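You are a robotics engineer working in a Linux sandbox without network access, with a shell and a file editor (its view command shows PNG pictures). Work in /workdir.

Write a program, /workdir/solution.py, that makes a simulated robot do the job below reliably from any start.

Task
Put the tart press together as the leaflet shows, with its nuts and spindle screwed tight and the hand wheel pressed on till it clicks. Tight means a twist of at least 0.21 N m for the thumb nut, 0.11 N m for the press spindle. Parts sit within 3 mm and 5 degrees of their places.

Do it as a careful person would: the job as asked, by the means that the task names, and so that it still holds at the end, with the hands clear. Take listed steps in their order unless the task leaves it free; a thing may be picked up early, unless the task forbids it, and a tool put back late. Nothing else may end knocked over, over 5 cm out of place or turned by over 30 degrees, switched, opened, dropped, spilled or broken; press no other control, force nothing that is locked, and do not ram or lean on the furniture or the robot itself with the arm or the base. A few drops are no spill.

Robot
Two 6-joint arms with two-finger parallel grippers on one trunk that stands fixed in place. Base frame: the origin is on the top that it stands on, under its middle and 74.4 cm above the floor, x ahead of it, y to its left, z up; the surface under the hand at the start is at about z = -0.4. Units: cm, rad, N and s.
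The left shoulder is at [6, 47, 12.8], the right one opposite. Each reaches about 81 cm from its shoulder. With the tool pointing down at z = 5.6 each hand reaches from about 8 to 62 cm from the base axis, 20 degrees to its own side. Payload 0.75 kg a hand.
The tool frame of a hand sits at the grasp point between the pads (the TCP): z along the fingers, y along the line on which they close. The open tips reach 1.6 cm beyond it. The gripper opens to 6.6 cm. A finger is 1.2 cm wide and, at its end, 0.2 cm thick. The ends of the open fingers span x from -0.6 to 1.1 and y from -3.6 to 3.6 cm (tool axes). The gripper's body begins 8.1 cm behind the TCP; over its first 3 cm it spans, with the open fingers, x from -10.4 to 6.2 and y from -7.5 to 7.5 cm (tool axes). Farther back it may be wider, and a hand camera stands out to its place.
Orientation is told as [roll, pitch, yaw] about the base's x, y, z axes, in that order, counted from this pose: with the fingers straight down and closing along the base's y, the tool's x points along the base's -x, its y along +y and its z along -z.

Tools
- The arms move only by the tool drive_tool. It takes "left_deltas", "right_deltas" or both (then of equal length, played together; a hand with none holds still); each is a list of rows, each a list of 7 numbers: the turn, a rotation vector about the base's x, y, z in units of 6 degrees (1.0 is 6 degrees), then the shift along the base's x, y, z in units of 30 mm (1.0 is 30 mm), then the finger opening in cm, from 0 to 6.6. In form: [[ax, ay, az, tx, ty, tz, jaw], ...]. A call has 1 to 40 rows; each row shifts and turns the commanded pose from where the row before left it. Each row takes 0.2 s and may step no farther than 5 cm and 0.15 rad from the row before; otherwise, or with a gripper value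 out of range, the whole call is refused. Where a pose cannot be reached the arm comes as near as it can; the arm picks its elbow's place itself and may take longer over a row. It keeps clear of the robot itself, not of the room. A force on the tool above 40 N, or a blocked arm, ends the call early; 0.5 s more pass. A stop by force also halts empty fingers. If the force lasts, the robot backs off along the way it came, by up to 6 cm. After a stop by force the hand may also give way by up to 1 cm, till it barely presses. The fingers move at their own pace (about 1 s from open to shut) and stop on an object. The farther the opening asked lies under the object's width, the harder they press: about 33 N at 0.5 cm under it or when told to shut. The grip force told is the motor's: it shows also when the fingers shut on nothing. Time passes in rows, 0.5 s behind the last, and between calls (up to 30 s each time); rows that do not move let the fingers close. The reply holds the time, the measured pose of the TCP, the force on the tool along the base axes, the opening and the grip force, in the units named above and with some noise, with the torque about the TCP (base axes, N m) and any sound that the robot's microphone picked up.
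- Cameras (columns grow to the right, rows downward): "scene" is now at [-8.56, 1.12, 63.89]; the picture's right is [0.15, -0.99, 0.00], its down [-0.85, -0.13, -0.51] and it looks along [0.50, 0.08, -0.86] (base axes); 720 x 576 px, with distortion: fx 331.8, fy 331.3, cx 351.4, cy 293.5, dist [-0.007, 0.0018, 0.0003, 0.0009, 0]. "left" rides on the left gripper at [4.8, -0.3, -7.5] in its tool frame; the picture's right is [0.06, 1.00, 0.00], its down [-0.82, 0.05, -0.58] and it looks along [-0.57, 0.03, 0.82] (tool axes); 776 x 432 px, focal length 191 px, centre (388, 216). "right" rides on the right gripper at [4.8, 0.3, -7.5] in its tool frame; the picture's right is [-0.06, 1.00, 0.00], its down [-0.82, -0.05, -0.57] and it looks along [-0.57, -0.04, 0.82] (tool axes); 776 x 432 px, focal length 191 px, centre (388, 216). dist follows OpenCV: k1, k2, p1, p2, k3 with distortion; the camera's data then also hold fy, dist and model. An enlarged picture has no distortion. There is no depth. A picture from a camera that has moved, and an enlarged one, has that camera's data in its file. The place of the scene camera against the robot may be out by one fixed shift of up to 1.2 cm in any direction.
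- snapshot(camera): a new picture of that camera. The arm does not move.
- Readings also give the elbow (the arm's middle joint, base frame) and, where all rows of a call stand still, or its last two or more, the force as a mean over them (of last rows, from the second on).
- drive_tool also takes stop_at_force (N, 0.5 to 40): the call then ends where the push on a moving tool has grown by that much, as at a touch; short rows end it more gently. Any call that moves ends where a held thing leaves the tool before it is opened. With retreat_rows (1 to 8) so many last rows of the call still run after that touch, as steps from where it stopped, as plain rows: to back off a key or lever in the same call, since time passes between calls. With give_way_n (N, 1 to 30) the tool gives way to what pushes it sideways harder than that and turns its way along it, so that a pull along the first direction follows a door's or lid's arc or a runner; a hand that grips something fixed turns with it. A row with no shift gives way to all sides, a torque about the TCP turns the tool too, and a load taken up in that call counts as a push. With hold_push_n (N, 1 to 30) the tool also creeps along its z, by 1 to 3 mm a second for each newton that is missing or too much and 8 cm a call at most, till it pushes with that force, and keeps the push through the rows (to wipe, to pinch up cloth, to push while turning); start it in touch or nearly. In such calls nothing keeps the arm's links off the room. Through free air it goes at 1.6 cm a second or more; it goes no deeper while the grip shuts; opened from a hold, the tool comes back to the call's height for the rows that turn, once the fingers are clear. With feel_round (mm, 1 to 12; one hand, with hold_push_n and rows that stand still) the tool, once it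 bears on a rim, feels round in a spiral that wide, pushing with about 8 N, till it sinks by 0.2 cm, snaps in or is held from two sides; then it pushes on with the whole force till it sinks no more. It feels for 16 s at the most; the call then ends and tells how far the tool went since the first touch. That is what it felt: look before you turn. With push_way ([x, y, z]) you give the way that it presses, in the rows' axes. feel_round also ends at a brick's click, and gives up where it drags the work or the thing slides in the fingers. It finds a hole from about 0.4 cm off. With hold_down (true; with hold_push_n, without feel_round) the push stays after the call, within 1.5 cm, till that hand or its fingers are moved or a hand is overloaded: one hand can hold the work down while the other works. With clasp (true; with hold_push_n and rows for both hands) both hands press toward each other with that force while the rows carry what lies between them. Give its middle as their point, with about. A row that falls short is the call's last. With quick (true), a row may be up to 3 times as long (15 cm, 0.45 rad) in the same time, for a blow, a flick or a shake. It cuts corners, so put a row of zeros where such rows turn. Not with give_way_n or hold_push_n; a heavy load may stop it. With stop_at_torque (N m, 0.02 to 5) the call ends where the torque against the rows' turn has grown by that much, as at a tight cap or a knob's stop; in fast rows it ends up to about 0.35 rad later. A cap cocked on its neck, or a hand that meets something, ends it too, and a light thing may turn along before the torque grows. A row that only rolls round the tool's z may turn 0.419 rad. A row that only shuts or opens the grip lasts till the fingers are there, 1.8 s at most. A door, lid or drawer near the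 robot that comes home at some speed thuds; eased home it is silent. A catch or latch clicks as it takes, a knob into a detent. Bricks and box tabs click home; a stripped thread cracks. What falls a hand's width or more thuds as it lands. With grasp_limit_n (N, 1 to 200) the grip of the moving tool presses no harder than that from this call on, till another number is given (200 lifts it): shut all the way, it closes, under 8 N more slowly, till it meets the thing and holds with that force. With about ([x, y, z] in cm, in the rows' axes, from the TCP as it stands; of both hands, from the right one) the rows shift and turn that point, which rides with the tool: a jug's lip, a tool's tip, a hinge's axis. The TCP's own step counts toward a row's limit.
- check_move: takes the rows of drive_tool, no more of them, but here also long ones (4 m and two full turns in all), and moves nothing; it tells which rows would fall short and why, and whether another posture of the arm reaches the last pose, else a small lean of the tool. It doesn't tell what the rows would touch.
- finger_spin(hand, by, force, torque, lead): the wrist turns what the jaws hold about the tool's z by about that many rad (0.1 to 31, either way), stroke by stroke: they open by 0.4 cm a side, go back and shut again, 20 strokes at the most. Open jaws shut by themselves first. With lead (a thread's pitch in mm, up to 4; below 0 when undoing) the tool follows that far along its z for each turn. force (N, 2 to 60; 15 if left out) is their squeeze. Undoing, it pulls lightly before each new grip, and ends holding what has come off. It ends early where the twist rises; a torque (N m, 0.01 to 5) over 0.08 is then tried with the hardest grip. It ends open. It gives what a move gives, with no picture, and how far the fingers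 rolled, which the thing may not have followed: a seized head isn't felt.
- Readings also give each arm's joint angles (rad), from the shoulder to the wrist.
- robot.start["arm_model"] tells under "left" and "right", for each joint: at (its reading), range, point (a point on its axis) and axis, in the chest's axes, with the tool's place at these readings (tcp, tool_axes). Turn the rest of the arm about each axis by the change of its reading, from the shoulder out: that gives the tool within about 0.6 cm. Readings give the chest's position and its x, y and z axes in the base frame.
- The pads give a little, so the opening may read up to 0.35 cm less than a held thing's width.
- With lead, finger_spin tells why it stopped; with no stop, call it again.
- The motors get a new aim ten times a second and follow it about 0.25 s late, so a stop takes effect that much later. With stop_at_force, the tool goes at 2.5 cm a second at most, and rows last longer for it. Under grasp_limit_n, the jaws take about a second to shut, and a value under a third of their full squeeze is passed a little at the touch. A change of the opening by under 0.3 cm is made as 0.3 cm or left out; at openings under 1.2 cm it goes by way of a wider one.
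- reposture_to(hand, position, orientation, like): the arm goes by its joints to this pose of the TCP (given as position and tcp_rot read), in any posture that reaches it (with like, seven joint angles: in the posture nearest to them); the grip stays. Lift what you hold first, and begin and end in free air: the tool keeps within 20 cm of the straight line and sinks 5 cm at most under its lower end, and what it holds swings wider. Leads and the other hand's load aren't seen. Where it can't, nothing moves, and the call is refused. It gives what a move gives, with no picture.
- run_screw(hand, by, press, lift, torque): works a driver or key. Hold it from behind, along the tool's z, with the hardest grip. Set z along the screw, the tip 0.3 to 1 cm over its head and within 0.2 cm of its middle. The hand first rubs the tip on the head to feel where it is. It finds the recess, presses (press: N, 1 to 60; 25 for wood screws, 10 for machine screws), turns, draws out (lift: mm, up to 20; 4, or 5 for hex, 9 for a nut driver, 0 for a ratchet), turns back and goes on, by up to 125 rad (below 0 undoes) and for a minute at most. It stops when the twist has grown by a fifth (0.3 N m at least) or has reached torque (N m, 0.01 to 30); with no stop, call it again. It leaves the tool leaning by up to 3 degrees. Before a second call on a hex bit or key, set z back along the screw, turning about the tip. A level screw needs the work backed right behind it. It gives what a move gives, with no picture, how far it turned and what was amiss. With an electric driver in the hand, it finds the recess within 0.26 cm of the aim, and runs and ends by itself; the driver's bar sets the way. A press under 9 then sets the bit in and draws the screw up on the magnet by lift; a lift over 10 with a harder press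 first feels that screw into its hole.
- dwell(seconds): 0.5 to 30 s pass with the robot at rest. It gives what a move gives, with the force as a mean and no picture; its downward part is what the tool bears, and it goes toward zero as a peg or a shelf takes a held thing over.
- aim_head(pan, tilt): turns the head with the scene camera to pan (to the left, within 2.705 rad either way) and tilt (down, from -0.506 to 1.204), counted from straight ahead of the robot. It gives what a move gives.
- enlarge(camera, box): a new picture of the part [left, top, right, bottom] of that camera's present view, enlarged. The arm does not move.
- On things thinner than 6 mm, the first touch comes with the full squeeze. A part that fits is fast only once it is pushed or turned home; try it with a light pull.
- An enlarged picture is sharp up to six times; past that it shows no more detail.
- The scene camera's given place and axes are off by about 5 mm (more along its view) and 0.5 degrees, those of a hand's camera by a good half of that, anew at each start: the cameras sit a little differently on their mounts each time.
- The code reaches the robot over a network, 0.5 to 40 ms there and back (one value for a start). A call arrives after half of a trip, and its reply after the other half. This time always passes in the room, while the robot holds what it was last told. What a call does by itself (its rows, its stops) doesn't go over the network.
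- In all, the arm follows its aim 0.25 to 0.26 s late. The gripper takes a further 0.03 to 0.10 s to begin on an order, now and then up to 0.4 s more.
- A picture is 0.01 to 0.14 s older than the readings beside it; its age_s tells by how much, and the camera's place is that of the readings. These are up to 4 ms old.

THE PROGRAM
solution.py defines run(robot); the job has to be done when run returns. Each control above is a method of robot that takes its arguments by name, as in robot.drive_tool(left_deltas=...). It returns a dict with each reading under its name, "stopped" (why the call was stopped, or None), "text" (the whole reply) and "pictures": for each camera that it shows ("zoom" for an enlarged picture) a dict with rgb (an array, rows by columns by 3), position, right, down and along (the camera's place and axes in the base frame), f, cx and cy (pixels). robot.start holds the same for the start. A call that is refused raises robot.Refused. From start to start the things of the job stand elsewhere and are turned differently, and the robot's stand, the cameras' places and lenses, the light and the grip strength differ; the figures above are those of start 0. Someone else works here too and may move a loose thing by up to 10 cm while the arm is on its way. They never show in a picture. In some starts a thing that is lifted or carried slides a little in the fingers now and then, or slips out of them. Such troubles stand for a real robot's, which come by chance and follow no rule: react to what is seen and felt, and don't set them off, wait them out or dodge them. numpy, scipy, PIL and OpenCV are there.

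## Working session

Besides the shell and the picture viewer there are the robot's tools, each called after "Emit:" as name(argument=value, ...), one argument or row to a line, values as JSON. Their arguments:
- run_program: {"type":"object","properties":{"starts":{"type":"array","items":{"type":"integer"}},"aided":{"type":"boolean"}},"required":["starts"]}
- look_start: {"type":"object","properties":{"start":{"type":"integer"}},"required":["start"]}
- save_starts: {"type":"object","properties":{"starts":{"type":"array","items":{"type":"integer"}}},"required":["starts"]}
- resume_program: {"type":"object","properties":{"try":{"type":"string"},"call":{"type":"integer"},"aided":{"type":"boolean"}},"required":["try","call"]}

Start 0 reads:
time_s: 0.0
left_position: [30.16, 18.68, 29.9]
left_tcp_rot: [0.011, 0.007, 0.0]
left_ft_force: [-0.3, 0.3, -1.6]
left_wrist_torque: [-0.04, -0.01, 0.01]
left_grip_width: 6.6
left_grip_force: 0.1
left_joint angles: [0.866, 0.084, 0.0, 1.227, -0.002, 1.843, 0.864]
left_elbow: [11.5, 40.6, 42.19]
right_position: [27.86, -8.25, 25.7]
right_tcp_rot: [-0.009, 0.007, 0.002]
right_ft_force: [0.0, 0.1, -0.6]
right_wrist_torque: [0.04, 0.02, -0.02]
right_grip_width: 6.6
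right_grip_force: 0.0
right_joint angles: [1.056, 0.333, 0.0, 1.019, 0.003, 1.801, 1.054]
right_elbow: [13.6, -33.6, 39.2]
chest position: [0.0, 0.01, 12.81]
chest axes: [[1.0, -0.0004, 0.0], [0.0004, 1.0, 0.0], [0.0, 0.0, 1.0]]
head pan, tilt: [0.15, 1.037]
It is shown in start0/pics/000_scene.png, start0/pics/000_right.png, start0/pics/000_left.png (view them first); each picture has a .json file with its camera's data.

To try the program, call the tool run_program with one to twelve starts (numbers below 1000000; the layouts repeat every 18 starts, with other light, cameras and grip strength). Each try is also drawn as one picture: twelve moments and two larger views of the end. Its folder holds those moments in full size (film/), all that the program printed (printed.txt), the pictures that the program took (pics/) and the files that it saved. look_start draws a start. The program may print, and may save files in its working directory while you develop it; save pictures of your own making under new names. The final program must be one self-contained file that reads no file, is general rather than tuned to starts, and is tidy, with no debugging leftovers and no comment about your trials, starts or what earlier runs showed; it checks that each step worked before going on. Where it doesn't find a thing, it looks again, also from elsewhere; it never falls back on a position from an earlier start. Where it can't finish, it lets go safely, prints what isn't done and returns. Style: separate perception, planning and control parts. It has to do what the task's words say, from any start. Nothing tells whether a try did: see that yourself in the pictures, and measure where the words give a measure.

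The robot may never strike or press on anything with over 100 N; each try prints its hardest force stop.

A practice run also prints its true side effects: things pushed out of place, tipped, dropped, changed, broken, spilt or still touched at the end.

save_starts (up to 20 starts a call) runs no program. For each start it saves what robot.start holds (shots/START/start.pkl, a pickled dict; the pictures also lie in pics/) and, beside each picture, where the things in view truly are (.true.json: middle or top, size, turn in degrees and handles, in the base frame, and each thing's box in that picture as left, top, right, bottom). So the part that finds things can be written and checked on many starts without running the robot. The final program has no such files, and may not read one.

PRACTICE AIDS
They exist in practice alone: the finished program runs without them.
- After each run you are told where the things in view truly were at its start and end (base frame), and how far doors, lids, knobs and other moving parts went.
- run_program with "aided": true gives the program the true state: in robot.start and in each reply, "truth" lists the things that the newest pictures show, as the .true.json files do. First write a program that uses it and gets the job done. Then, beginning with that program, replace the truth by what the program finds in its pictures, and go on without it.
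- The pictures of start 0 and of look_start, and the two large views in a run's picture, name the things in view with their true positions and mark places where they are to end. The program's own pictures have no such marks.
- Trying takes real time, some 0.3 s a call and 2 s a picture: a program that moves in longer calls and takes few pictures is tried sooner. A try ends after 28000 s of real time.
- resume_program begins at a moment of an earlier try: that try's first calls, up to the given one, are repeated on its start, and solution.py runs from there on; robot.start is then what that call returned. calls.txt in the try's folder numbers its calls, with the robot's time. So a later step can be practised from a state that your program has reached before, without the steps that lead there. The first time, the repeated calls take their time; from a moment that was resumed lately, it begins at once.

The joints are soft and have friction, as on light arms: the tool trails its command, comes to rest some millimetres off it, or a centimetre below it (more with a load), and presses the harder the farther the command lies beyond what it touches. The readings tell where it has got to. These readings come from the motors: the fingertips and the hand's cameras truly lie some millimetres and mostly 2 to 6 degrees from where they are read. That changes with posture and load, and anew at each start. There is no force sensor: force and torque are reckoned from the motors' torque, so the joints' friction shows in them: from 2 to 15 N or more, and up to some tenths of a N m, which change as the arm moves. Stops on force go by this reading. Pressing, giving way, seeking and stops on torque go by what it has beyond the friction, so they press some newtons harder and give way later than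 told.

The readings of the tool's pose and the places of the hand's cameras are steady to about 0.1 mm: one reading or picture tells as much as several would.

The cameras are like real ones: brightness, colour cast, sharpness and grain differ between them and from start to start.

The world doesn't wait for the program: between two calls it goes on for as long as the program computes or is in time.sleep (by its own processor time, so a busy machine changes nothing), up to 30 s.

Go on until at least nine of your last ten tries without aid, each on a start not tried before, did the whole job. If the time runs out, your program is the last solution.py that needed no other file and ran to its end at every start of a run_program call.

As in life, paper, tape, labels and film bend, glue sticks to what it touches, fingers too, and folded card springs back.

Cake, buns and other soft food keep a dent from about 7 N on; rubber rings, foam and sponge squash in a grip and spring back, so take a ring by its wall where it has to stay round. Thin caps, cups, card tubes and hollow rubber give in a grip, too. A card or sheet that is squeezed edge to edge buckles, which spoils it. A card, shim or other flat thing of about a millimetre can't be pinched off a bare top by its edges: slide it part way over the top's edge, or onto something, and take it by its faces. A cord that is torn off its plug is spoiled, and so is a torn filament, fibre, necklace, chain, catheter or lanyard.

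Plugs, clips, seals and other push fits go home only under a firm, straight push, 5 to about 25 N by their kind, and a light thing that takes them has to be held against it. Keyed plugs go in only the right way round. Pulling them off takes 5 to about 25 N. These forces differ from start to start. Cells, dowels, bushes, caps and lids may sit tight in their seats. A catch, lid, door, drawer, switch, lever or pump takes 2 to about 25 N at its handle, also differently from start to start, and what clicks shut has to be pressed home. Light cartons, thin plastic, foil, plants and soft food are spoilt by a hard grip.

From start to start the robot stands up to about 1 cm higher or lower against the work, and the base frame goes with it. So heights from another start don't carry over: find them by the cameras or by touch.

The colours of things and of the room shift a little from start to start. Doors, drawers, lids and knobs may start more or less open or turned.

```bash
cd /workdir && ls -laR . | head -50 && cat start0/pics/*.json; nproc; free -g; python3 -c "import cv2, scipy, numpy; print(cv2.__version__, scipy.__version__, numpy.__version__)"
```

```text
.:
total 16
drwxr-xr-x  4 agent agent 4096 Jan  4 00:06 .
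drwxr-xr-x 22 root  root  4096 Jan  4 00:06 ..
drwxr-xr-x  2 agent agent 4096 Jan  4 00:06 pics
drwxr-xr-x  3 agent agent 4096 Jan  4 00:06 start0

./pics:
total 8
drwxr-xr-x 2 agent agent 4096 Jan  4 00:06 .
drwxr-xr-x 4 agent agent 4096 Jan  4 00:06 ..

./start0:
total 12
drwxr-xr-x 3 agent agent 4096 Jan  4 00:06 .
drwxr-xr-x 4 agent agent 4096 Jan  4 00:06 ..
drwxr-xr-x 2 agent agent 4096 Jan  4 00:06 pics

./start0/pics:
total 1600
drwxr-xr-x 2 agent agent   4096 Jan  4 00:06 .
drwxr-xr-x 3 agent agent   4096 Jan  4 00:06 ..
-rw-r--r-- 1 agent agent    194 Jan  1  1970 000_left.json
-rw-r--r-- 1 agent agent 507915 Jan  1  1970 000_left.png
-rw-r--r-- 1 agent agent    194 Jan  1  1970 000_right.json
-rw-r--r-- 1 agent agent 490297 Jan  1  1970 000_right.png
-rw-r--r-- 1 agent agent    270 Jan  1  1970 000_scene.json
-rw-r--r-- 1 agent agent 613356 Jan  1  1970 000_scene.png
{"position": [25.51, 18.45, 37.43], "right": [-0.0591, 0.9982, 0.0111], "down": [0.8202, 0.0423, 0.5704], "along": [0.569, 0.0428, -0.8212], "f": 191.2, "cx": 388.0, "cy": 216.0, "age_s": 0.024}{"position": [23.18, -7.95, 33.39], "right": [0.0586, 0.9982, -0.0091], "down": [0.8209, -0.043, 0.5694], "along": [0.568, -0.0409, -0.822], "f": 191.2, "cx": 388.0, "cy": 216.0, "age_s": 0.034}{"position": [-8.56, 1.12, 63.89], "right": [0.1486, -0.9889, 0.0], "down": [-0.851, -0.1279, -0.5094], "along": [0.5038, 0.0757, -0.8605], "f": 331.8, "cx": 351.4, "cy": 293.5, "fy": 331.3, "dist": [-0.007, 0.0018, 0.0003, 0.0009, 0], "model": "radial", "age_s": 0.036}2
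               total        used        free      shared  buff/cache   available
Mem:               3           0           3           0           0           3
Swap:              0           0           0
4.12.0 1.16.1 2.3.5
```

View /workdir/start0/pics/000_scene.png

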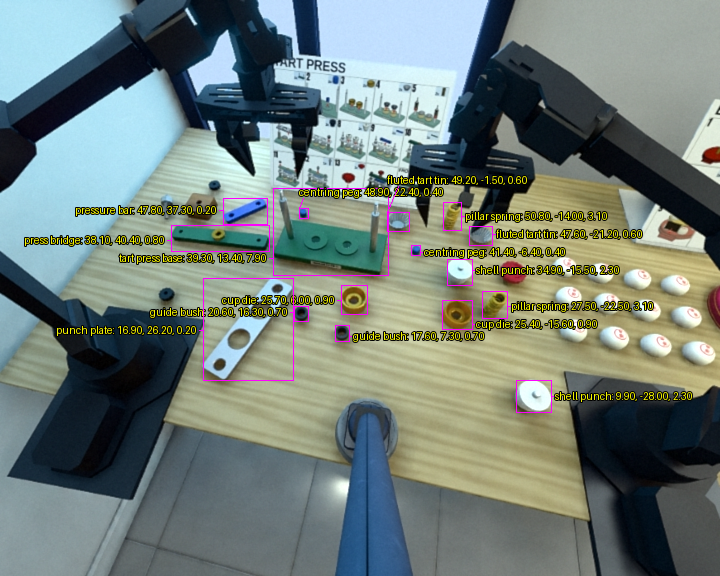

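View /workdir/start0/pics/000_right.png

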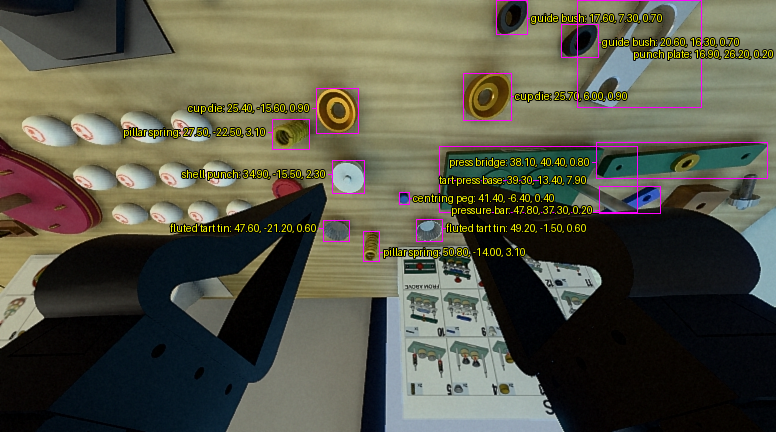

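View /workdir/start0/pics/000_left.png

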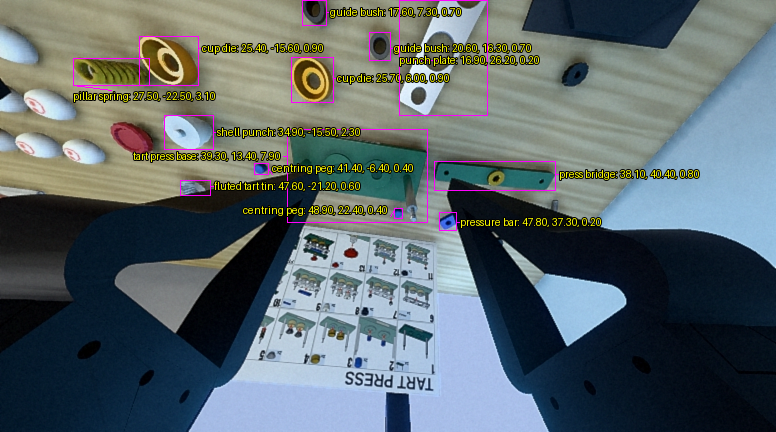

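Emit:
save_starts(
  starts=[0,1,2,3,4,5,6,7,8,9,10,11,12,13,14,15,16,17],
)

```text
shots/0: start.pkl, pics/000_scene.true.json, pics/000_right.true.json, pics/000_left.true.json
shots/1: start.pkl, pics/000_scene.true.json, pics/000_right.true.json, pics/000_left.true.json
shots/2: start.pkl, pics/000_scene.true.json, pics/000_right.true.json, pics/000_left.true.json
shots/3: start.pkl, pics/000_scene.true.json, pics/000_right.true.json, pics/000_left.true.json
shots/4: start.pkl, pics/000_scene.true.json, pics/000_right.true.json, pics/000_left.true.json
shots/5: start.pkl, pics/000_scene.true.json, pics/000_right.true.json, pics/000_left.true.json
shots/6: start.pkl, pics/000_scene.true.json, pics/000_right.true.json, pics/000_left.true.json
shots/7: start.pkl, pics/000_scene.true.json, pics/000_right.true.json, pics/000_left.true.json
shots/8: start.pkl, pics/000_scene.true.json, pics/000_right.true.json, pics/000_left.true.json
shots/9: start.pkl, pics/000_scene.true.json, pics/000_right.true.json, pics/000_left.true.json
shots/10: start.pkl, pics/000_scene.true.json, pics/000_right.true.json, pics/000_left.true.json
shots/11: start.pkl, pics/000_scene.true.json, pics/000_right.true.json, pics/000_left.true.json
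shots/12: start.pkl, pics/000_scene.true.json, pics/000_right.true.json, pics/000_left.true.json
shots/13: start.pkl, pics/000_scene.true.json, pics/000_right.true.json, pics/000_left.true.json
shots/14: start.pkl, pics/000_scene.true.json, pics/000_right.true.json, pics/000_left.true.json
shots/15: start.pkl, pics/000_scene.true.json, pics/000_right.true.json, pics/000_left.true.json
shots/16: start.pkl, pics/000_scene.true.json, pics/000_right.true.json, pics/000_left.true.json
shots/17: start.pkl, pics/000_scene.true.json, pics/000_right.true.json, pics/000_left.true.json
```

```bash
cd /workdir && ls shots/0 shots/0/pics && cat shots/0/pics/*scene.true.json
```

```text
shots/0:
pics
start.pkl

shots/0/pics:
000_left.json
000_left.png
000_left.true.json
000_right.json
000_right.png
000_right.true.json
000_scene.json
000_scene.png
000_scene.true.json
{"time_s": 0.0, "things": [{"name": "tart press base", "centre": [39.3, 13.4, 7.9], "size": [25.0, 11.0, 16.7], "yaw": -93.0, "tilt": 0, "foot_top_z": [-0.4, 16.3], "box": [273, 188, 388, 275]}, {"name": "centring peg", "centre": [48.9, 22.4, 0.4], "size": [1.9, 1.9, 1.8], "yaw": 146.0, "tilt": 0, "foot_top_z": [-0.4, 1.3], "box": [299, 208, 308, 218]}, {"name": "cup die", "centre": [25.4, -15.6, 0.9], "size": [5.6, 5.6, 2.6], "yaw": 173.0, "tilt": 0, "foot_top_z": [-0.4, 2.2], "box": [442, 300, 472, 329]}, {"name": "fluted tart tin", "centre": [47.6, -21.2, 0.6], "size": [5.5, 5.5, 2.1], "yaw": -179.0, "tilt": 0, "foot_top_z": [-0.4, 1.7], "box": [469, 226, 492, 245]}, {"name": "pillar spring", "centre": [50.8, -14.0, 3.1], "size": [2.9, 2.8, 7.0], "yaw": 16.0, "tilt": 0, "foot_top_z": [-0.4, 6.6], "box": [443, 202, 461, 230]}, {"name": "guide bush", "centre": [20.6, 16.3, 0.7], "size": [2.9, 2.9, 2.2], "yaw": 64.0, "tilt":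 0, "foot_top_z": [-0.4, 1.8], "box": [294, 306, 308, 321]}, {"name": "shell punch", "centre": [34.9, -15.5, 2.3], "size": [5.2, 5.2, 5.5], "yaw": -53.0, "tilt": 0, "foot_top_z": [-0.4, 5.1], "box": [447, 259, 472, 285]}, {"name": "centring peg", "centre": [41.4, -6.4, 0.4], "size": [1.9, 1.9, 1.8], "yaw": -138.0, "tilt": 0, "foot_top_z": [-0.4, 1.3], "box": [411, 245, 420, 255]}, {"name": "cup die", "centre": [25.7, 6.0, 0.9], "size": [5.6, 5.6, 2.6], "yaw": 112.0, "tilt": 0, "foot_top_z": [-0.4, 2.2], "box": [341, 285, 367, 314]}, {"name": "fluted tart tin", "centre": [49.2, -1.5, 0.6], "size": [5.5, 5.5, 2.1], "yaw": 118.0, "tilt": 0, "foot_top_z": [-0.4, 1.7], "box": [387, 212, 409, 231]}, {"name": "pillar spring", "centre": [27.5, -22.5, 3.1], "size": [2.9, 2.8, 7.0], "yaw": 85.0, "tilt": 0, "foot_top_z": [-0.4, 6.6], "box": [482, 291, 507, 318]}, {"name": "guide bush", "centre": [17.6, 7.3, 0.7], "size": [2.9, 2.9, 2.2], "yaw": 20.0, "tilt": 0, "foot_top_z": [-0.4, 1.8], "box": [335, 325, 349, 341]}, {"name": "shell punch", "centre": [9.9, -28.0, 2.3], "size": [5.2, 5.2, 5.5], "yaw": 97.0, "tilt": 0, "foot_top_z": [-0.4, 5.1], "box": [516, 380, 551, 412]}, {"name": "punch plate", "centre": [16.9, 26.2, 0.2], "size": [23.2, 5.6, 1.2], "yaw": 160.0, "tilt": 0, "foot_top_z": [-0.4, 0.8], "box": [203, 278, 293, 380]}, {"name": "pressure bar", "centre": [47.8, 37.3, 0.2], "size": [11.0, 2.8, 1.2], "yaw": 132.0, "tilt": 0, "foot_top_z": [-0.4, 0.8], "box": [223, 198, 267, 224]}, {"name": "press bridge", "centre": [38.1, 40.4, 0.8], "size": [23.2, 3.6, 2.4], "yaw": -89.0, "tilt": 0, "foot_top_z": [-0.4, 2.0], "box": [171, 225, 269, 251]}]}
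```

```bash
cd /workdir && python3 -c "
import pickle
s=pickle.load(open('shots/0/start.pkl','rb'))
for k,v in s.items():
    if k=='pictures':
        for c,p in v.items():
            print(c,{a:(b if a!='rgb' else b.shape) for a,b in p.items()})
    else: print(k,repr(v))
"
cat > solution.py <<'EOF'
import numpy as np
def run(robot):
    print(robot.start.get('truth'))
    r=robot.drive_tool(left_deltas=[[0,0,0,-0.5,0.7,0,6.6]]*8,right_deltas=[[0,0,0,-0.5,-1,0,6.6]]*8)
    print(r['text']); print([k for k in r])
    r=robot.aim_head(pan=0.15,tilt=0.8)
    print(r['text'])
    r=robot.snapshot(camera='scene')
    print(r['text'])
    for box in ([250,110,480,294],[260,120,380,216],[350,120,470,216],[260,190,380,286],[350,190,470,286]):
        r=robot.enlarge(camera='scene',box=box)
        print(r['text'])
        print({a:(b if a!='rgb' else b.shape) for a,b in r['pictures']['zoom'].items()})
EOF
```

```text
stopped None
text 'time_s: 0.0\nleft_position: [30.16, 18.68, 29.9]\nleft_tcp_rot: [0.011, 0.007, 0.0]\nleft_ft_force: [-0.3, 0.3, -1.6]\nleft_wrist_torque: [-0.04, -0.01, 0.01]\nleft_grip_width: 6.6\nleft_grip_force: 0.1\nleft_joint angles: [0.866, 0.084, 0.0, 1.227, -0.002, 1.843, 0.864]\nleft_elbow: [11.5, 40.6, 42.19]\nright_position: [27.86, -8.25, 25.7]\nright_tcp_rot: [-0.009, 0.007, 0.002]\nright_ft_force: [0.0, 0.1, -0.6]\nright_wrist_torque: [0.04, 0.02, -0.02]\nright_grip_width: 6.6\nright_grip_force: 0.0\nright_joint angles: [1.056, 0.333, 0.0, 1.019, 0.003, 1.801, 1.054]\nright_elbow: [13.6, -33.6, 39.2]\nchest position: [0.0, 0.01, 12.81]\nchest axes: [[1.0, -0.0004, 0.0], [0.0004, 1.0, 0.0], [0.0, 0.0, 1.0]]\nhead pan, tilt: [0.15, 1.037]'
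time_s 0.0
left_position [30.16, 18.68, 29.9]
left_tcp_rot [0.011, 0.007, 0.0]
left_ft_force [-0.3, 0.3, -1.6]
left_wrist_torque [-0.04, -0.01, 0.01]
left_grip_width 6.6
left_grip_force 0.1
left_joint angles [0.866, 0.084, 0.0, 1.227, -0.002, 1.843, 0.864]
left_elbow [11.5, 40.6, 42.19]
right_position [27.86, -8.25, 25.7]
right_tcp_rot [-0.009, 0.007, 0.002]
right_ft_force [0.0, 0.1, -0.6]
right_wrist_torque [0.04, 0.02, -0.02]
right_grip_width 6.6
right_grip_force 0.0
right_joint angles [1.056, 0.333, 0.0, 1.019, 0.003, 1.801, 1.054]
right_elbow [13.6, -33.6, 39.2]
chest position [0.0, 0.01, 12.81]
chest axes [[1.0, -0.0004, 0.0], [0.0004, 1.0, 0.0], [0.0, 0.0, 1.0]]
head pan, tilt [0.15, 1.037]
scene {'position': array([-8.56,  1.12, 63.89]), 'right': array([ 0.1486, -0.9889,  0.    ]), 'down': array([-0.851 , -0.1279, -0.5094]), 'along': array([ 0.5038,  0.0757, -0.8605]), 'f': 331.8, 'cx': 351.4, 'cy': 293.5, 'fy': 331.3, 'dist': array([-0.007 ,  0.0018,  0.0003,  0.0009,  0.    ]), 'model': 'radial', 'age_s': 0.036, 'rgb': (576, 720, 3)}
right {'position': array([23.18, -7.95, 33.39]), 'right': array([ 0.0586,  0.9982, -0.0091]), 'down': array([ 0.8209, -0.043 ,  0.5694]), 'along': array([ 0.568 , -0.0409, -0.822 ]), 'f': 191.2, 'cx': 388.0, 'cy': 216.0, 'age_s': 0.034, 'rgb': (432, 776, 3)}
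left {'position': array([25.51, 18.45, 37.43]), 'right': array([-0.0591,  0.9982,  0.0111]), 'down': array([0.8202, 0.0423, 0.5704]), 'along': array([ 0.569 ,  0.0428, -0.8212]), 'f': 191.2, 'cx': 388.0, 'cy': 216.0, 'age_s': 0.024, 'rgb': (432, 776, 3)}
arm_model {'left': {'at': [0.86533, 0.08412, 0.0, 1.22749, -0.00122, 1.84237, 0.86394], 'range': [[-3.05433, 3.05433], [-1.81514, 1.22173], [0.0, 0.0], [0.03491, 3.10669], [-3.05433, 3.05433], [-1.8326, 2.19911], [-3.05433, 3.05433]], 'point': [[6.0, 47.0, -4.8], [6.0, 47.0, 0.0], [6.0, 47.0, 0.0], [11.48, 40.56, 29.4], [24.02, 25.85, 34.52], [30.29, 18.49, 37.09], [30.21, 18.59, 26.61]], 'axis': [[0.0, 0.0, -1.0], [0.7613, 0.6484, 0.0], [0.0, 0.0, 0.0], [0.7613, 0.6484, 0.0], [-0.6268, 0.7359, -0.2563], [0.7611, 0.6487, 0.0013], [0.0071, -0.0102, 0.9999]], 'slides': [False, False, False, False, False, False, False], 'tcp': [30.15, 18.69, 17.11], 'tool_axes': [[-1.0, 0.0003, 0.0063], [0.0003, 0.9999, 0.0102], [-0.0063, 0.0102, -0.9999]]}, 'right': {'at': [1.0561, 0.33336, 0.0, 1.0198, 0.00279, 1.80048, 1.05435], 'range': [[-3.05433, 3.05433], [-1.81514, 1.22173], [0.0, 0.0], [0.03491, 3.10669], [-3.05433, 3.05433], [-1.8326, 2.19911], [-3.05433, 3.05433]], 'point': [[6.0, -47.0, -4.8], [6.0, -47.0, 0.0], [6.0, -47.0, 0.0], [13.6, -33.56, 26.4], [23.22, -16.56, 30.72], [28.02, -8.06, 32.88], [27.94, -8.16, 22.41]], 'axis': [[0.0, 0.0, 1.0], [-0.8704, 0.4923, 0.0], [0.0, 0.0, 0.0], [-0.8704, 0.4923, 0.0], [0.4807, 0.8499, 0.216], [-0.8707, 0.4918, 0.0027], [-0.0083, -0.0092, -0.9999]], 'slides': [False, False, False, False, False, False, False], 'tcp': [27.87, -8.24, 12.91], 'tool_axes': [[-1.0, -0.0014, 0.0075], [-0.0015, 1.0, -0.0092], [-0.0075, -0.0092, -0.9999]]}}
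```

Emit:
run_program(
  starts=[0],
  aided=true,
)

```text
start 0: the program ran to its end; ended at 4 s after 8 calls; force stops 0; side effects: none; picture: runs/002_start0/film.png
truly, at the start (base frame, cm): tart press base middle [39.3, 13.4, 7.9], turned -93.0 degrees; centring peg middle [48.9, 22.4, 0.4], turned 146.0 degrees; cup die middle [25.4, -15.6, 0.9], turned 173.0 degrees; fluted tart tin middle [47.6, -21.2, 0.6], turned -179.0 degrees; pillar spring middle [50.8, -14.0, 3.1], turned 16.0 degrees; guide bush middle [20.6, 16.3, 0.7], turned 64.0 degrees; shell punch middle [34.9, -15.5, 2.3], turned -53.0 degrees; centring peg middle [41.4, -6.4, 0.4], turned -138.0 degrees; cup die middle [25.7, 6.0, 0.9], turned 112.0 degrees; fluted tart tin middle [49.2, -1.5, 0.6], turned 118.0 degrees; pillar spring middle [27.5, -22.5, 3.1], turned 85.0 degrees; guide bush middle [17.6, 7.3, 0.7], turned 20.0 degrees; shell punch middle [9.9, -28.0, 2.3], turned 97.0 degrees; punch plate middle [16.9, 26.2, 0.2], turned 160.0 degrees; pressure bar middle [47.8, 37.3, 0.2], turned 132.0 degrees; press bridge middle [38.1, 40.4, 0.8], turned -89.0 degrees
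truly, at the end (base frame, cm): tart press base middle [39.3, 13.4, 7.9], turned -93.0 degrees; centring peg middle [48.9, 22.4, 0.4], turned 146.0 degrees; cup die middle [25.4, -15.6, 0.9], turned 173.0 degrees; fluted tart tin middle [47.6, -21.2, 0.6], turned -179.0 degrees; pillar spring middle [50.8, -14.0, 3.1], turned 16.0 degrees; guide bush middle [20.6, 16.3, 0.7], turned 64.0 degrees; shell punch middle [34.9, -15.5, 2.3], turned -53.0 degrees; centring peg middle [41.4, -6.4, 0.4], turned -138.0 degrees; cup die middle [25.7, 6.0, 0.9], turned 112.0 degrees; fluted tart tin middle [49.2, -1.5, 0.6], turned 118.0 degrees; pillar spring middle [27.5, -22.5, 3.1], turned 85.0 degrees; guide bush middle [17.6, 7.3, 0.7], turned 20.0 degrees; shell punch middle [9.9, -28.0, 2.3], turned 97.0 degrees; punch plate middle [16.9, 26.2, 0.2], turned 160.0 degrees; pressure bar middle [47.8, 37.3, 0.2], turned 132.0 degrees; press bridge middle [38.1, 40.4, 0.8], turned -89.0 degrees
'right_wrist_torque', 'right_grip_width', 'right_grip_force', 'right_joint angles', 'right_elbow', "left joints allow a turn about the tool's z of", "right joints allow a turn about the tool's z of", 'chest position', 'chest axes', 'head pan, tilt', 'truth', 'pictures']
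time_s: 3.3
left_position: [18.24, 35.4, 30.24]
left_tcp_rot: [0.005, 0.003, 0.0]
left_ft_force: [4.8, -6.5, 6.6]
left_wrist_torque: [-0.14, -0.17, 0.02]
left_grip_width: 6.6
left_grip_force: 0.0
left_joint angles: [0.759, -0.585, 0.0, 1.847, -0.002, 1.885, 0.759]
left_elbow: [-2.41, 55.01, 41.09]
right_position: [15.83, -32.11, 26.47]
right_tcp_rot: [-0.002, 0.002, 0.002]
right_ft_force: [3.3, 8.6, 5.4]
right_wrist_torque: [0.21, -0.21, -0.09]
right_grip_width: 6.6
right_grip_force: 0.1
right_joint angles: [0.986, -0.585, 0.0, 1.977, 0.002, 1.754, 0.984]
right_elbow: [-0.4, -56.69, 41.11]
chest position: [0.0, 0.01, 12.81]
chest axes: [[1.0, 0.0, 0.0], [0.0, 1.0, 0.0], [0.0, 0.0, 1.0]]
head pan, tilt: [0.15, 0.799]
taken
3.12 times; it has an f, cx and cy of its own
{'position': array([-6.96,  1.36, 65.87]), 'right': array([ 0.149 , -0.9888,  0.    ]), 'down': array([-0.7094, -0.1069, -0.6966]), 'along': array([ 0.6889,  0.1038, -0.7174]), 'f': 1035.9, 'cx': 317.8, 'cy': 576.3, 'age_s': 0.044, 'rgb': (579, 720, 3)}
5.98 times; it has an f, cx and cy of its own
{'position': array([-6.96,  1.36, 65.87]), 'right': array([ 0.149 , -0.9888,  0.    ]), 'down': array([-0.7094, -0.1069, -0.6967]), 'along': array([ 0.6889,  0.1038, -0.7174]), 'f': 1984.1, 'cx': 548.8, 'cy': 1042.4, 'age_s': 0.041, 'rgb': (579, 720, 3)}
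5.99 times; it has an f, cx and cy of its own
{'position': array([-6.96,  1.36, 65.87]), 'right': array([ 0.149 , -0.9888,  0.    ]), 'down': array([-0.7094, -0.1069, -0.6967]), 'along': array([ 0.6889,  0.1038, -0.7174]), 'f': 1986.8, 'cx': 8.8, 'cy': 1042.9, 'age_s': 0.027, 'rgb': (579, 720, 3)}
5.99 times; it has an f, cx and cy of its own
{'position': array([-6.96,  1.36, 65.87]), 'right': array([ 0.149 , -0.9888,  0.    ]), 'down': array([-0.7094, -0.1069, -0.6967]), 'along': array([ 0.6889,  0.1038, -0.7174]), 'f': 1986.8, 'cx': 548.6, 'cy': 622.6, 'age_s': 0.024, 'rgb': (579, 720, 3)}
6.00 times; it has an f, cx and cy of its own
{'position': array([-6.96,  1.36, 65.87]), 'right': array([ 0.149 , -0.9888,  0.    ]), 'down': array([-0.7094, -0.1069, -0.6967]), 'along': array([ 0.6889,  0.1038, -0.7174]), 'f': 1989.6, 'cx': 8.3, 'cy': 622.8, 'age_s': 0.03, 'rgb': (579, 720, 3)}
```

```bash
cd /workdir; ls -R runs/002_start0 | head -60; cat runs/002_start0/calls.txt; head -c 6000 runs/002_start0/printed.txt | tail -c 2800
```

```text
runs/002_start0:
calls.txt
film
film.png
pics
printed.txt
solution.py

runs/002_start0/film:
00_0s.png
01_0s.png
02_0s.png
03_3s.png
04_3s.png
05_3s.png
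06_3s.png
07_3s.png
08_3s.png
09_4s.png
10_4s.png
11_4s.png

runs/002_start0/pics:
000_left.json
000_left.png
000_right.json
000_right.png
000_scene.json
000_scene.png
003_scene.json
003_scene.png
004_zoom.json
004_zoom.png
005_zoom.json
005_zoom.png
006_zoom.json
006_zoom.png
007_zoom.json
007_zoom.png
008_zoom.json
008_zoom.png
1 2.2 s drive_tool
2 3.3 s aim_head
3 3.4 s snapshot
4 3.4 s enlarge
5 3.4 s enlarge
6 3.4 s enlarge
7 3.5 s enlarge
8 3.5 s enlarge
0, 0.0], [0.0, 1.0, 0.0], [0.0, 0.0, 1.0]]
head pan, tilt: [0.15, 1.037]
['stopped', 'text', 'time_s', 'left_position', 'left_tcp_rot', 'left_ft_force', 'left_wrist_torque', 'left_grip_width', 'left_grip_force', 'left_joint angles', 'left_elbow', 'right_position', 'right_tcp_rot', 'right_ft_force', 'right_wrist_torque', 'right_grip_width', 'right_grip_force', 'right_joint angles', 'right_elbow', "left joints allow a turn about the tool's z of", "right joints allow a turn about the tool's z of", 'chest position', 'chest axes', 'head pan, tilt', 'truth', 'pictures']
time_s: 3.3
left_position: [18.24, 35.4, 30.24]
left_tcp_rot: [0.005, 0.003, 0.0]
left_ft_force: [4.8, -6.5, 6.6]
left_wrist_torque: [-0.14, -0.17, 0.02]
left_grip_width: 6.6
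left_grip_force: 0.0
left_joint angles: [0.759, -0.585, 0.0, 1.847, -0.002, 1.885, 0.759]
left_elbow: [-2.41, 55.01, 41.09]
right_position: [15.83, -32.11, 26.47]
right_tcp_rot: [-0.002, 0.002, 0.002]
right_ft_force: [3.3, 8.6, 5.4]
right_wrist_torque: [0.21, -0.21, -0.09]
right_grip_width: 6.6
right_grip_force: 0.1
right_joint angles: [0.986, -0.585, 0.0, 1.977, 0.002, 1.754, 0.984]
right_elbow: [-0.4, -56.69, 41.11]
chest position: [0.0, 0.01, 12.81]
chest axes: [[1.0, 0.0, 0.0], [0.0, 1.0, 0.0], [0.0, 0.0, 1.0]]
head pan, tilt: [0.15, 0.799]
taken
3.12 times; it has an f, cx and cy of its own
{'position': array([-6.96,  1.36, 65.87]), 'right': array([ 0.149 , -0.9888,  0.    ]), 'down': array([-0.7094, -0.1069, -0.6966]), 'along': array([ 0.6889,  0.1038, -0.7174]), 'f': 1035.9, 'cx': 317.8, 'cy': 576.3, 'age_s': 0.044, 'rgb': (579, 720, 3)}
5.98 times; it has an f, cx and cy of its own
{'position': array([-6.96,  1.36, 65.87]), 'right': array([ 0.149 , -0.9888,  0.    ]), 'down': array([-0.7094, -0.1069, -0.6967]), 'along': array([ 0.6889,  0.1038, -0.7174]), 'f': 1984.1, 'cx': 548.8, 'cy': 1042.4, 'age_s': 0.041, 'rgb': (579, 720, 3)}
5.99 times; it has an f, cx and cy of its own
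{'position': array([-6.96,  1.36, 65.87]), 'right': array([ 0.149 , -0.9888,  0.    ]), 'down': array([-0.7094, -0.1069, -0.6967]), 'along': array([ 0.6889,  0.1038, -0.7174]), 'f': 1986.8, 'cx': 8.8, 'cy': 1042.9, 'age_s': 0.027, 'rgb': (579, 720, 3)}
5.99 times; it has an f, cx and cy of its own
{'position': array([-6.96,  1.36, 65.87]), 'right': array([ 0.149 , -0.9888,  0.    ]), 'down': array([-0.7094, -0.1069, -0.6967]), 'along': array([ 0.6889,  0.1038, -0.7174]), 'f': 1986.8, 'cx': 548.6, 'cy': 622.6, 'age_s': 0.024, 'rgb': (579, 720, 3)}
6.00 times; it has an f, cx and cy of its own
{'position': array([-6.96,  1.36, 65.87]), 'right': array([ 0.149 , -0.9888,  0.    ]), 'down': array([-0.7094, -0.1069, -0.6967]), 'along': array([ 0.6889,  0.1038, -0.7174]), 'f': 1989.6, 'cx': 8.3, 'cy': 622.8, 'age_s': 0.03, 'rgb': (579, 720, 3)}
```

View /workdir/runs/002_start0/film.png

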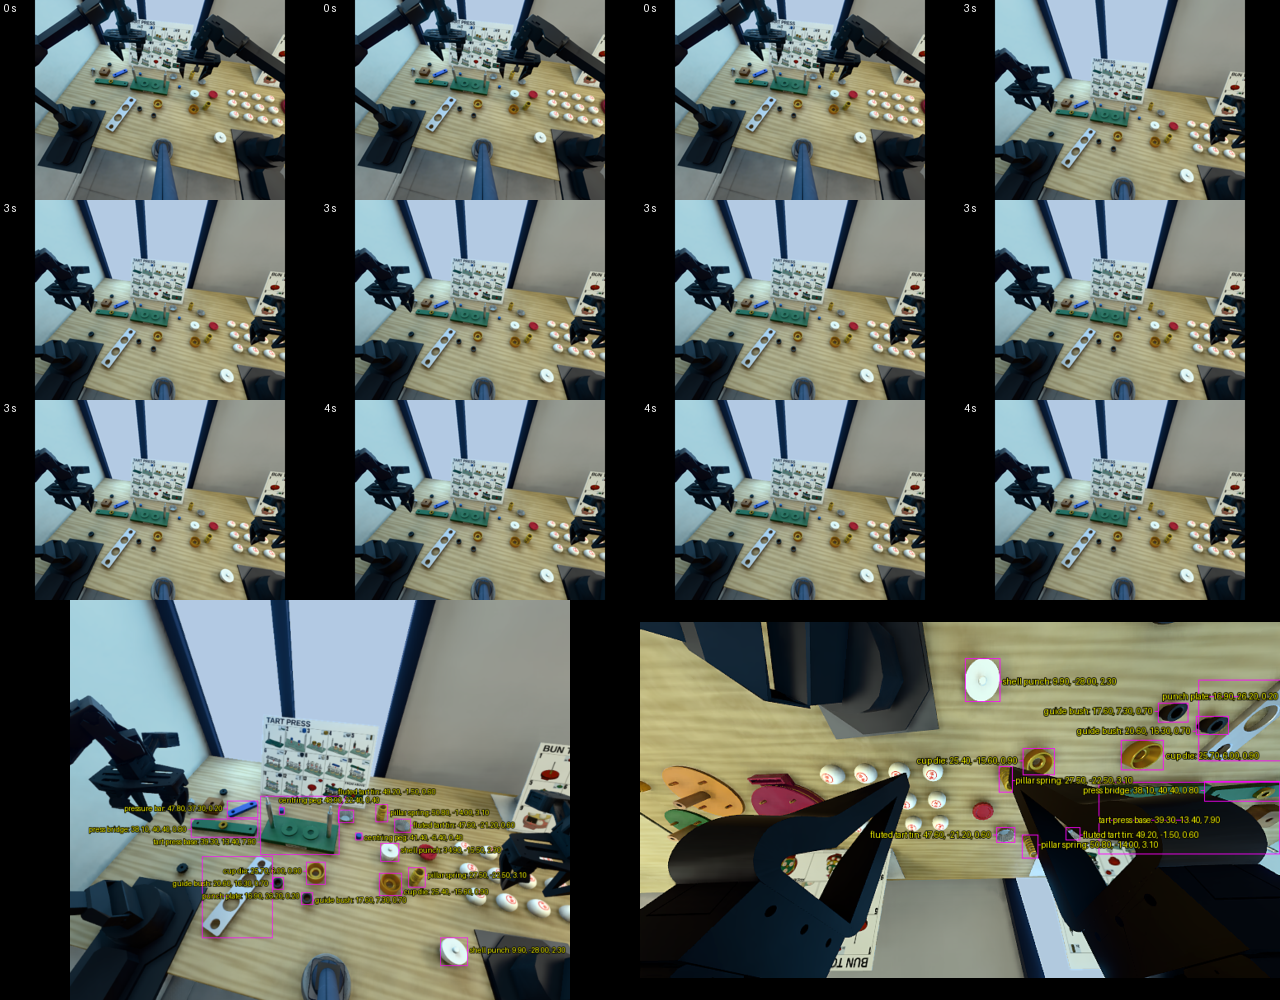

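View /workdir/runs/002_start0/pics/004_zoom.png

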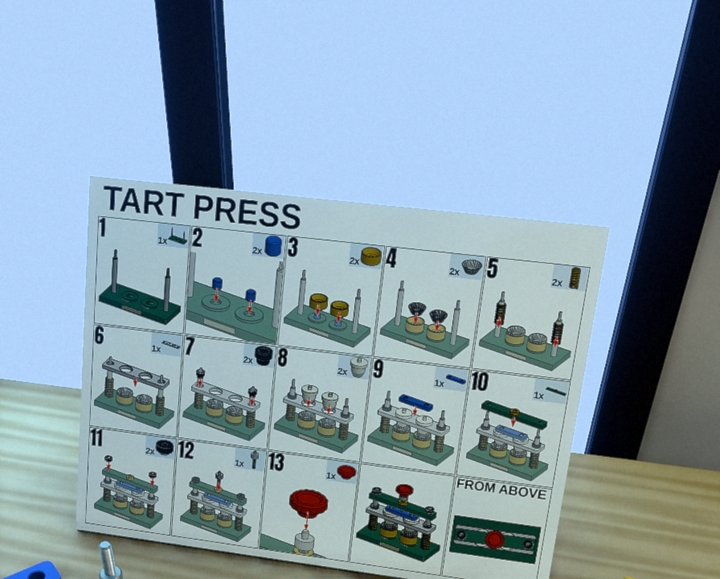

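View /workdir/runs/002_start0/pics/007_zoom.png

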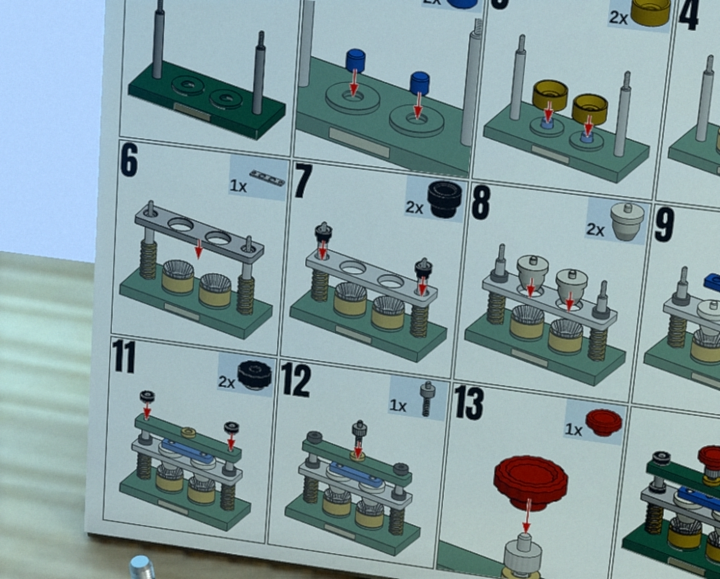

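View /workdir/runs/002_start0/pics/008_zoom.png

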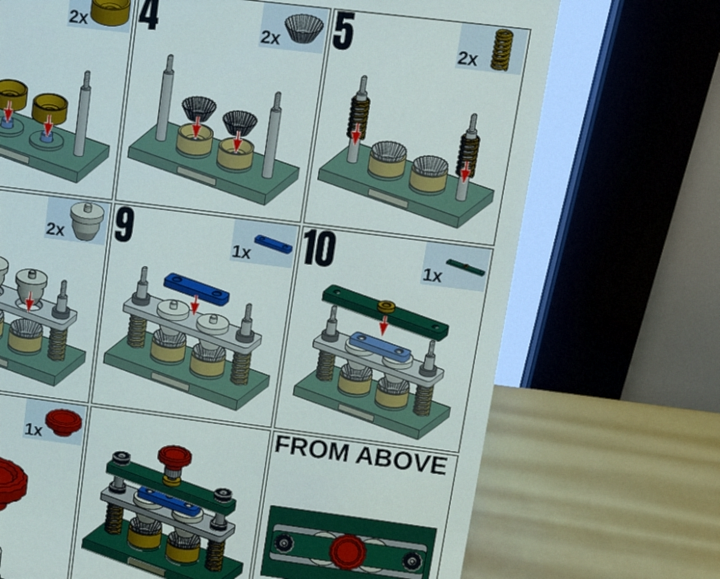

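```bash
cd /workdir && cat > mont.py <<'EOF'
import sys, numpy as np
from PIL import Image, ImageDraw
def mont(files,out,cols=3,w=None,crop=None,labels=None):
    ims=[Image.open(f).convert('RGB') if isinstance(f,str) else Image.fromarray(f) for f in files]
    if crop: ims=[i.crop(crop) for i in ims]
    if w: ims=[i.resize((w,int(i.height*w/i.width)),Image.LANCZOS) for i in ims]
    W=max(i.width for i in ims);H=max(i.height for i in ims)
    rows=(len(ims)+cols-1)//cols
    M=Image.new('RGB',(W*cols,H*rows))
    for k,i in enumerate(ims):
        d=ImageDraw.Draw(i); t=labels[k] if labels else (files[k][-28:] if isinstance(files[k],str) else str(k))
        d.rectangle([0,0,6*len(t)+4,12],fill=(0,0,0)); d.text((2,0),t,fill=(255,255,0))
        M.paste(i,((k%cols)*W,(k//cols)*H))
    M.save(out)
if __name__=='__main__':
    mont(sys.argv[4:],sys.argv[1],int(sys.argv[2]),int(sys.argv[3]) or None)
EOF
python3 -c "
from mont import *
mont([f'shots/{i}/pics/000_scene.png' for i in range(1,10)],'pics/m1.png',3,600,(0,40,720,480))
"
python3 - <<'EOF'
import json,pickle
for i in range(18):
    th={}
    for c in ['scene','left','right']:
        for t in json.load(open(f'/workdir/shots/{i}/pics/000_{c}.true.json'))['things']:
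            th[(t['name'],tuple(t['centre']))]=t
    s=pickle.load(open(f'/workdir/shots/{i}/start.pkl','rb'))
    print(i,s['head pan, tilt'],' '.join(f"{k[0].split()[-1]}({k[1][0]:.0f},{k[1][1]:.0f}" + (f",{t['yaw']:.0f}d" if k[0].split()[-1] in('base','plate','bar','bridge') else '')+')' for k,t in sorted(th.items())), 'z',min(t['foot_top_z'][0] for t in th.values()))
EOF
```

```text
0 [0.15, 1.037] peg(41,-6) peg(49,22) die(25,-16) die(26,6) tin(48,-21) tin(49,-2) bush(18,7) bush(21,16) spring(28,-22) spring(51,-14) bridge(38,40,-89d) bar(48,37,132d) plate(17,26,160d) punch(10,-28) punch(35,-16) base(39,13,-93d) z -0.4
1 [0.073, 1.136] peg(12,20) peg(34,-12) die(8,-15) die(24,3) tin(22,-30) tin(43,-24) bush(11,-3) bush(26,-6) spring(16,-35) spring(35,-41) bridge(30,37,-82d) bar(41,24,165d) plate(22,38,-87d) punch(41,-16) punch(55,-29) base(36,4,-90d) z -0.3
2 [0.12, 0.953] peg(43,20) peg(49,34) die(20,-1) die(26,-18) tin(19,-31) tin(31,-8) bush(12,1) bush(23,9) spring(42,-7) spring(50,-26) bridge(31,45,-88d) bar(42,33,-71d) plate(24,42,-91d) punch(38,-30) punch(38,7) base(26,19,176d) z -0.2
3 [0.124, 1.059] peg(18,12) peg(49,14) die(36,-22) die(48,-32) tin(10,-5) tin(12,-24) bush(14,13) bush(49,-2) spring(24,-11) spring(43,-13) bridge(6,19,-93d) bar(57,41,-13d) plate(25,37,73d) punch(27,-19) punch(56,-21) base(31,6,77d) z 0.0
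4 [0.553, 0.969] peg(20,37) peg(48,31) die(36,-7) die(49,14) tin(21,11) tin(48,-7) bush(20,30) bush(35,7) spring(11,19) spring(34,20) bridge(36,65,-90d) bar(44,58,-69d) plate(21,74,54d) punch(50,4) punch(61,1) base(38,37,-88d) z -0.8
5 [0.185, 0.979] peg(8,9) peg(23,10) die(16,4) die(30,-30) tin(21,-22) tin(55,-26) bush(41,-17) bush(49,8) spring(14,-23) spring(32,-17) bridge(33,43,-91d) bar(52,39,-134d) plate(21,32,-119d) punch(16,-10) punch(47,-1) base(35,5,-84d) z -0.2
6 [0.115, 1.105] peg(13,37) peg(33,26) die(27,11) die(40,-25) tin(12,-14) tin(56,-26) bush(8,4) bush(17,1) spring(28,-2) spring(41,-12) bridge(48,53,-7d) bar(52,32,164d) plate(26,37,-92d) punch(16,-32) punch(33,-15) base(40,8,-85d) z -0.2
7 [0.178, 0.979] peg(0,17) peg(44,-11) die(17,-31) die(36,-24) tin(19,-8) tin(37,-14) bush(25,-21) bush(46,-23) spring(36,-34) spring(49,-15) bridge(30,42,-75d) bar(19,14,129d) plate(22,36,-83d) punch(28,-30) punch(60,-18) base(40,11,62d) z -1.0
8 [0.03, 1.0] peg(23,-12) peg(39,20) die(31,-23) die(44,-6) tin(29,-38) tin(34,-7) bush(19,-2) bush(46,23) spring(10,-16) spring(19,-14) bridge(34,40,-96d) bar(11,16,-52d) plate(25,34,-86d) punch(19,-34) punch(41,-22) base(39,8,-172d) z -0.7
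9 [-0.023, 1.07] peg(35,-13) peg(46,-2) die(18,-12) die(18,-2) tin(29,-14) tin(49,-9) bush(44,22) bush(51,3) spring(39,-18) spring(45,-23) bridge(38,36,-102d) bar(66,36,-50d) plate(20,32,-166d) punch(25,-37) punch(27,-24) base(38,4,-95d) z -0.4
10 [0.086, 1.021] peg(23,-9) peg(32,35) die(27,-17) die(50,1) tin(8,-10) tin(36,-39) bush(49,-5) bush(50,22) spring(49,-33) spring(50,-27) bridge(39,35,-97d) bar(10,28,-160d) plate(17,9,-89d) punch(38,-27) punch(43,-15) base(38,5,-95d) z -0.4
11 [0.042, 1.065] peg(26,-10) peg(46,34) die(10,-12) die(14,-24) tin(24,3) tin(24,-30) bush(26,11) bush(35,-14) spring(31,-21) spring(38,-40) bridge(38,31,-95d) bar(51,17,108d) plate(12,24,-139d) punch(35,-30) punch(47,-18) base(39,2,-95d) z -0.7
12 [0.18, 1.042] peg(46,33) peg(46,1) die(9,-17) die(24,-8) tin(34,-10) tin(46,-18) bush(8,2) bush(23,4) spring(26,-22) spring(38,-32) bridge(27,55,-11d) bar(35,29,-86d) plate(17,29,-11d) punch(19,-38) punch(48,-26) base(37,9,-88d) z 0.0
13 [0.443, 1.049] peg(28,12) peg(48,15) die(8,-10) die(17,11) tin(24,19) tin(33,2) bush(30,30) bush(37,-8) spring(25,-16) spring(30,-7) bridge(39,52,-94d) bar(61,55,-95d) plate(21,62,-12d) punch(47,-5) punch(51,25) base(39,21,-94d) z -0.7
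14 [0.201, 1.004] peg(16,28) peg(23,18) die(23,-30) die(24,-14) tin(40,-8) tin(60,-17) bush(19,13) bush(32,-15) spring(18,-4) spring(26,-6) bridge(32,44,-90d) bar(39,33,96d) plate(21,51,94d) punch(11,-2) punch(45,4) base(33,13,-92d) z -0.3
15 [0.056, 1.049] peg(29,-11) peg(41,20) die(23,-19) die(41,-22) tin(18,3) tin(36,-13) bush(13,-25) bush(21,17) spring(11,-4) spring(22,-30) bridge(26,38,-82d) bar(40,27,-162d) plate(8,32,-169d) punch(27,-37) punch(53,-36) base(32,6,-84d) z -0.8
16 [0.157, 1.101] peg(46,14) peg(47,22) die(16,-35) die(65,-16) tin(44,-6) tin(58,-27) bush(25,-22) bush(26,2) spring(18,7) spring(24,-16) bridge(26,45,75d) bar(11,29,-89d) plate(12,15,173d) punch(17,-24) punch(36,-9) base(36,11,-88d) z -0.1
17 [0.218, 1.016] peg(18,12) peg(43,28) die(15,-29) die(48,10) tin(13,-16) tin(46,-24) bush(9,25) bush(22,6) spring(20,-11) spring(53,-30) bridge(35,40,-94d) bar(44,37,50d) plate(20,55,-89d) punch(37,-11) punch(55,-13) base(35,11,-98d) z -0.5
```

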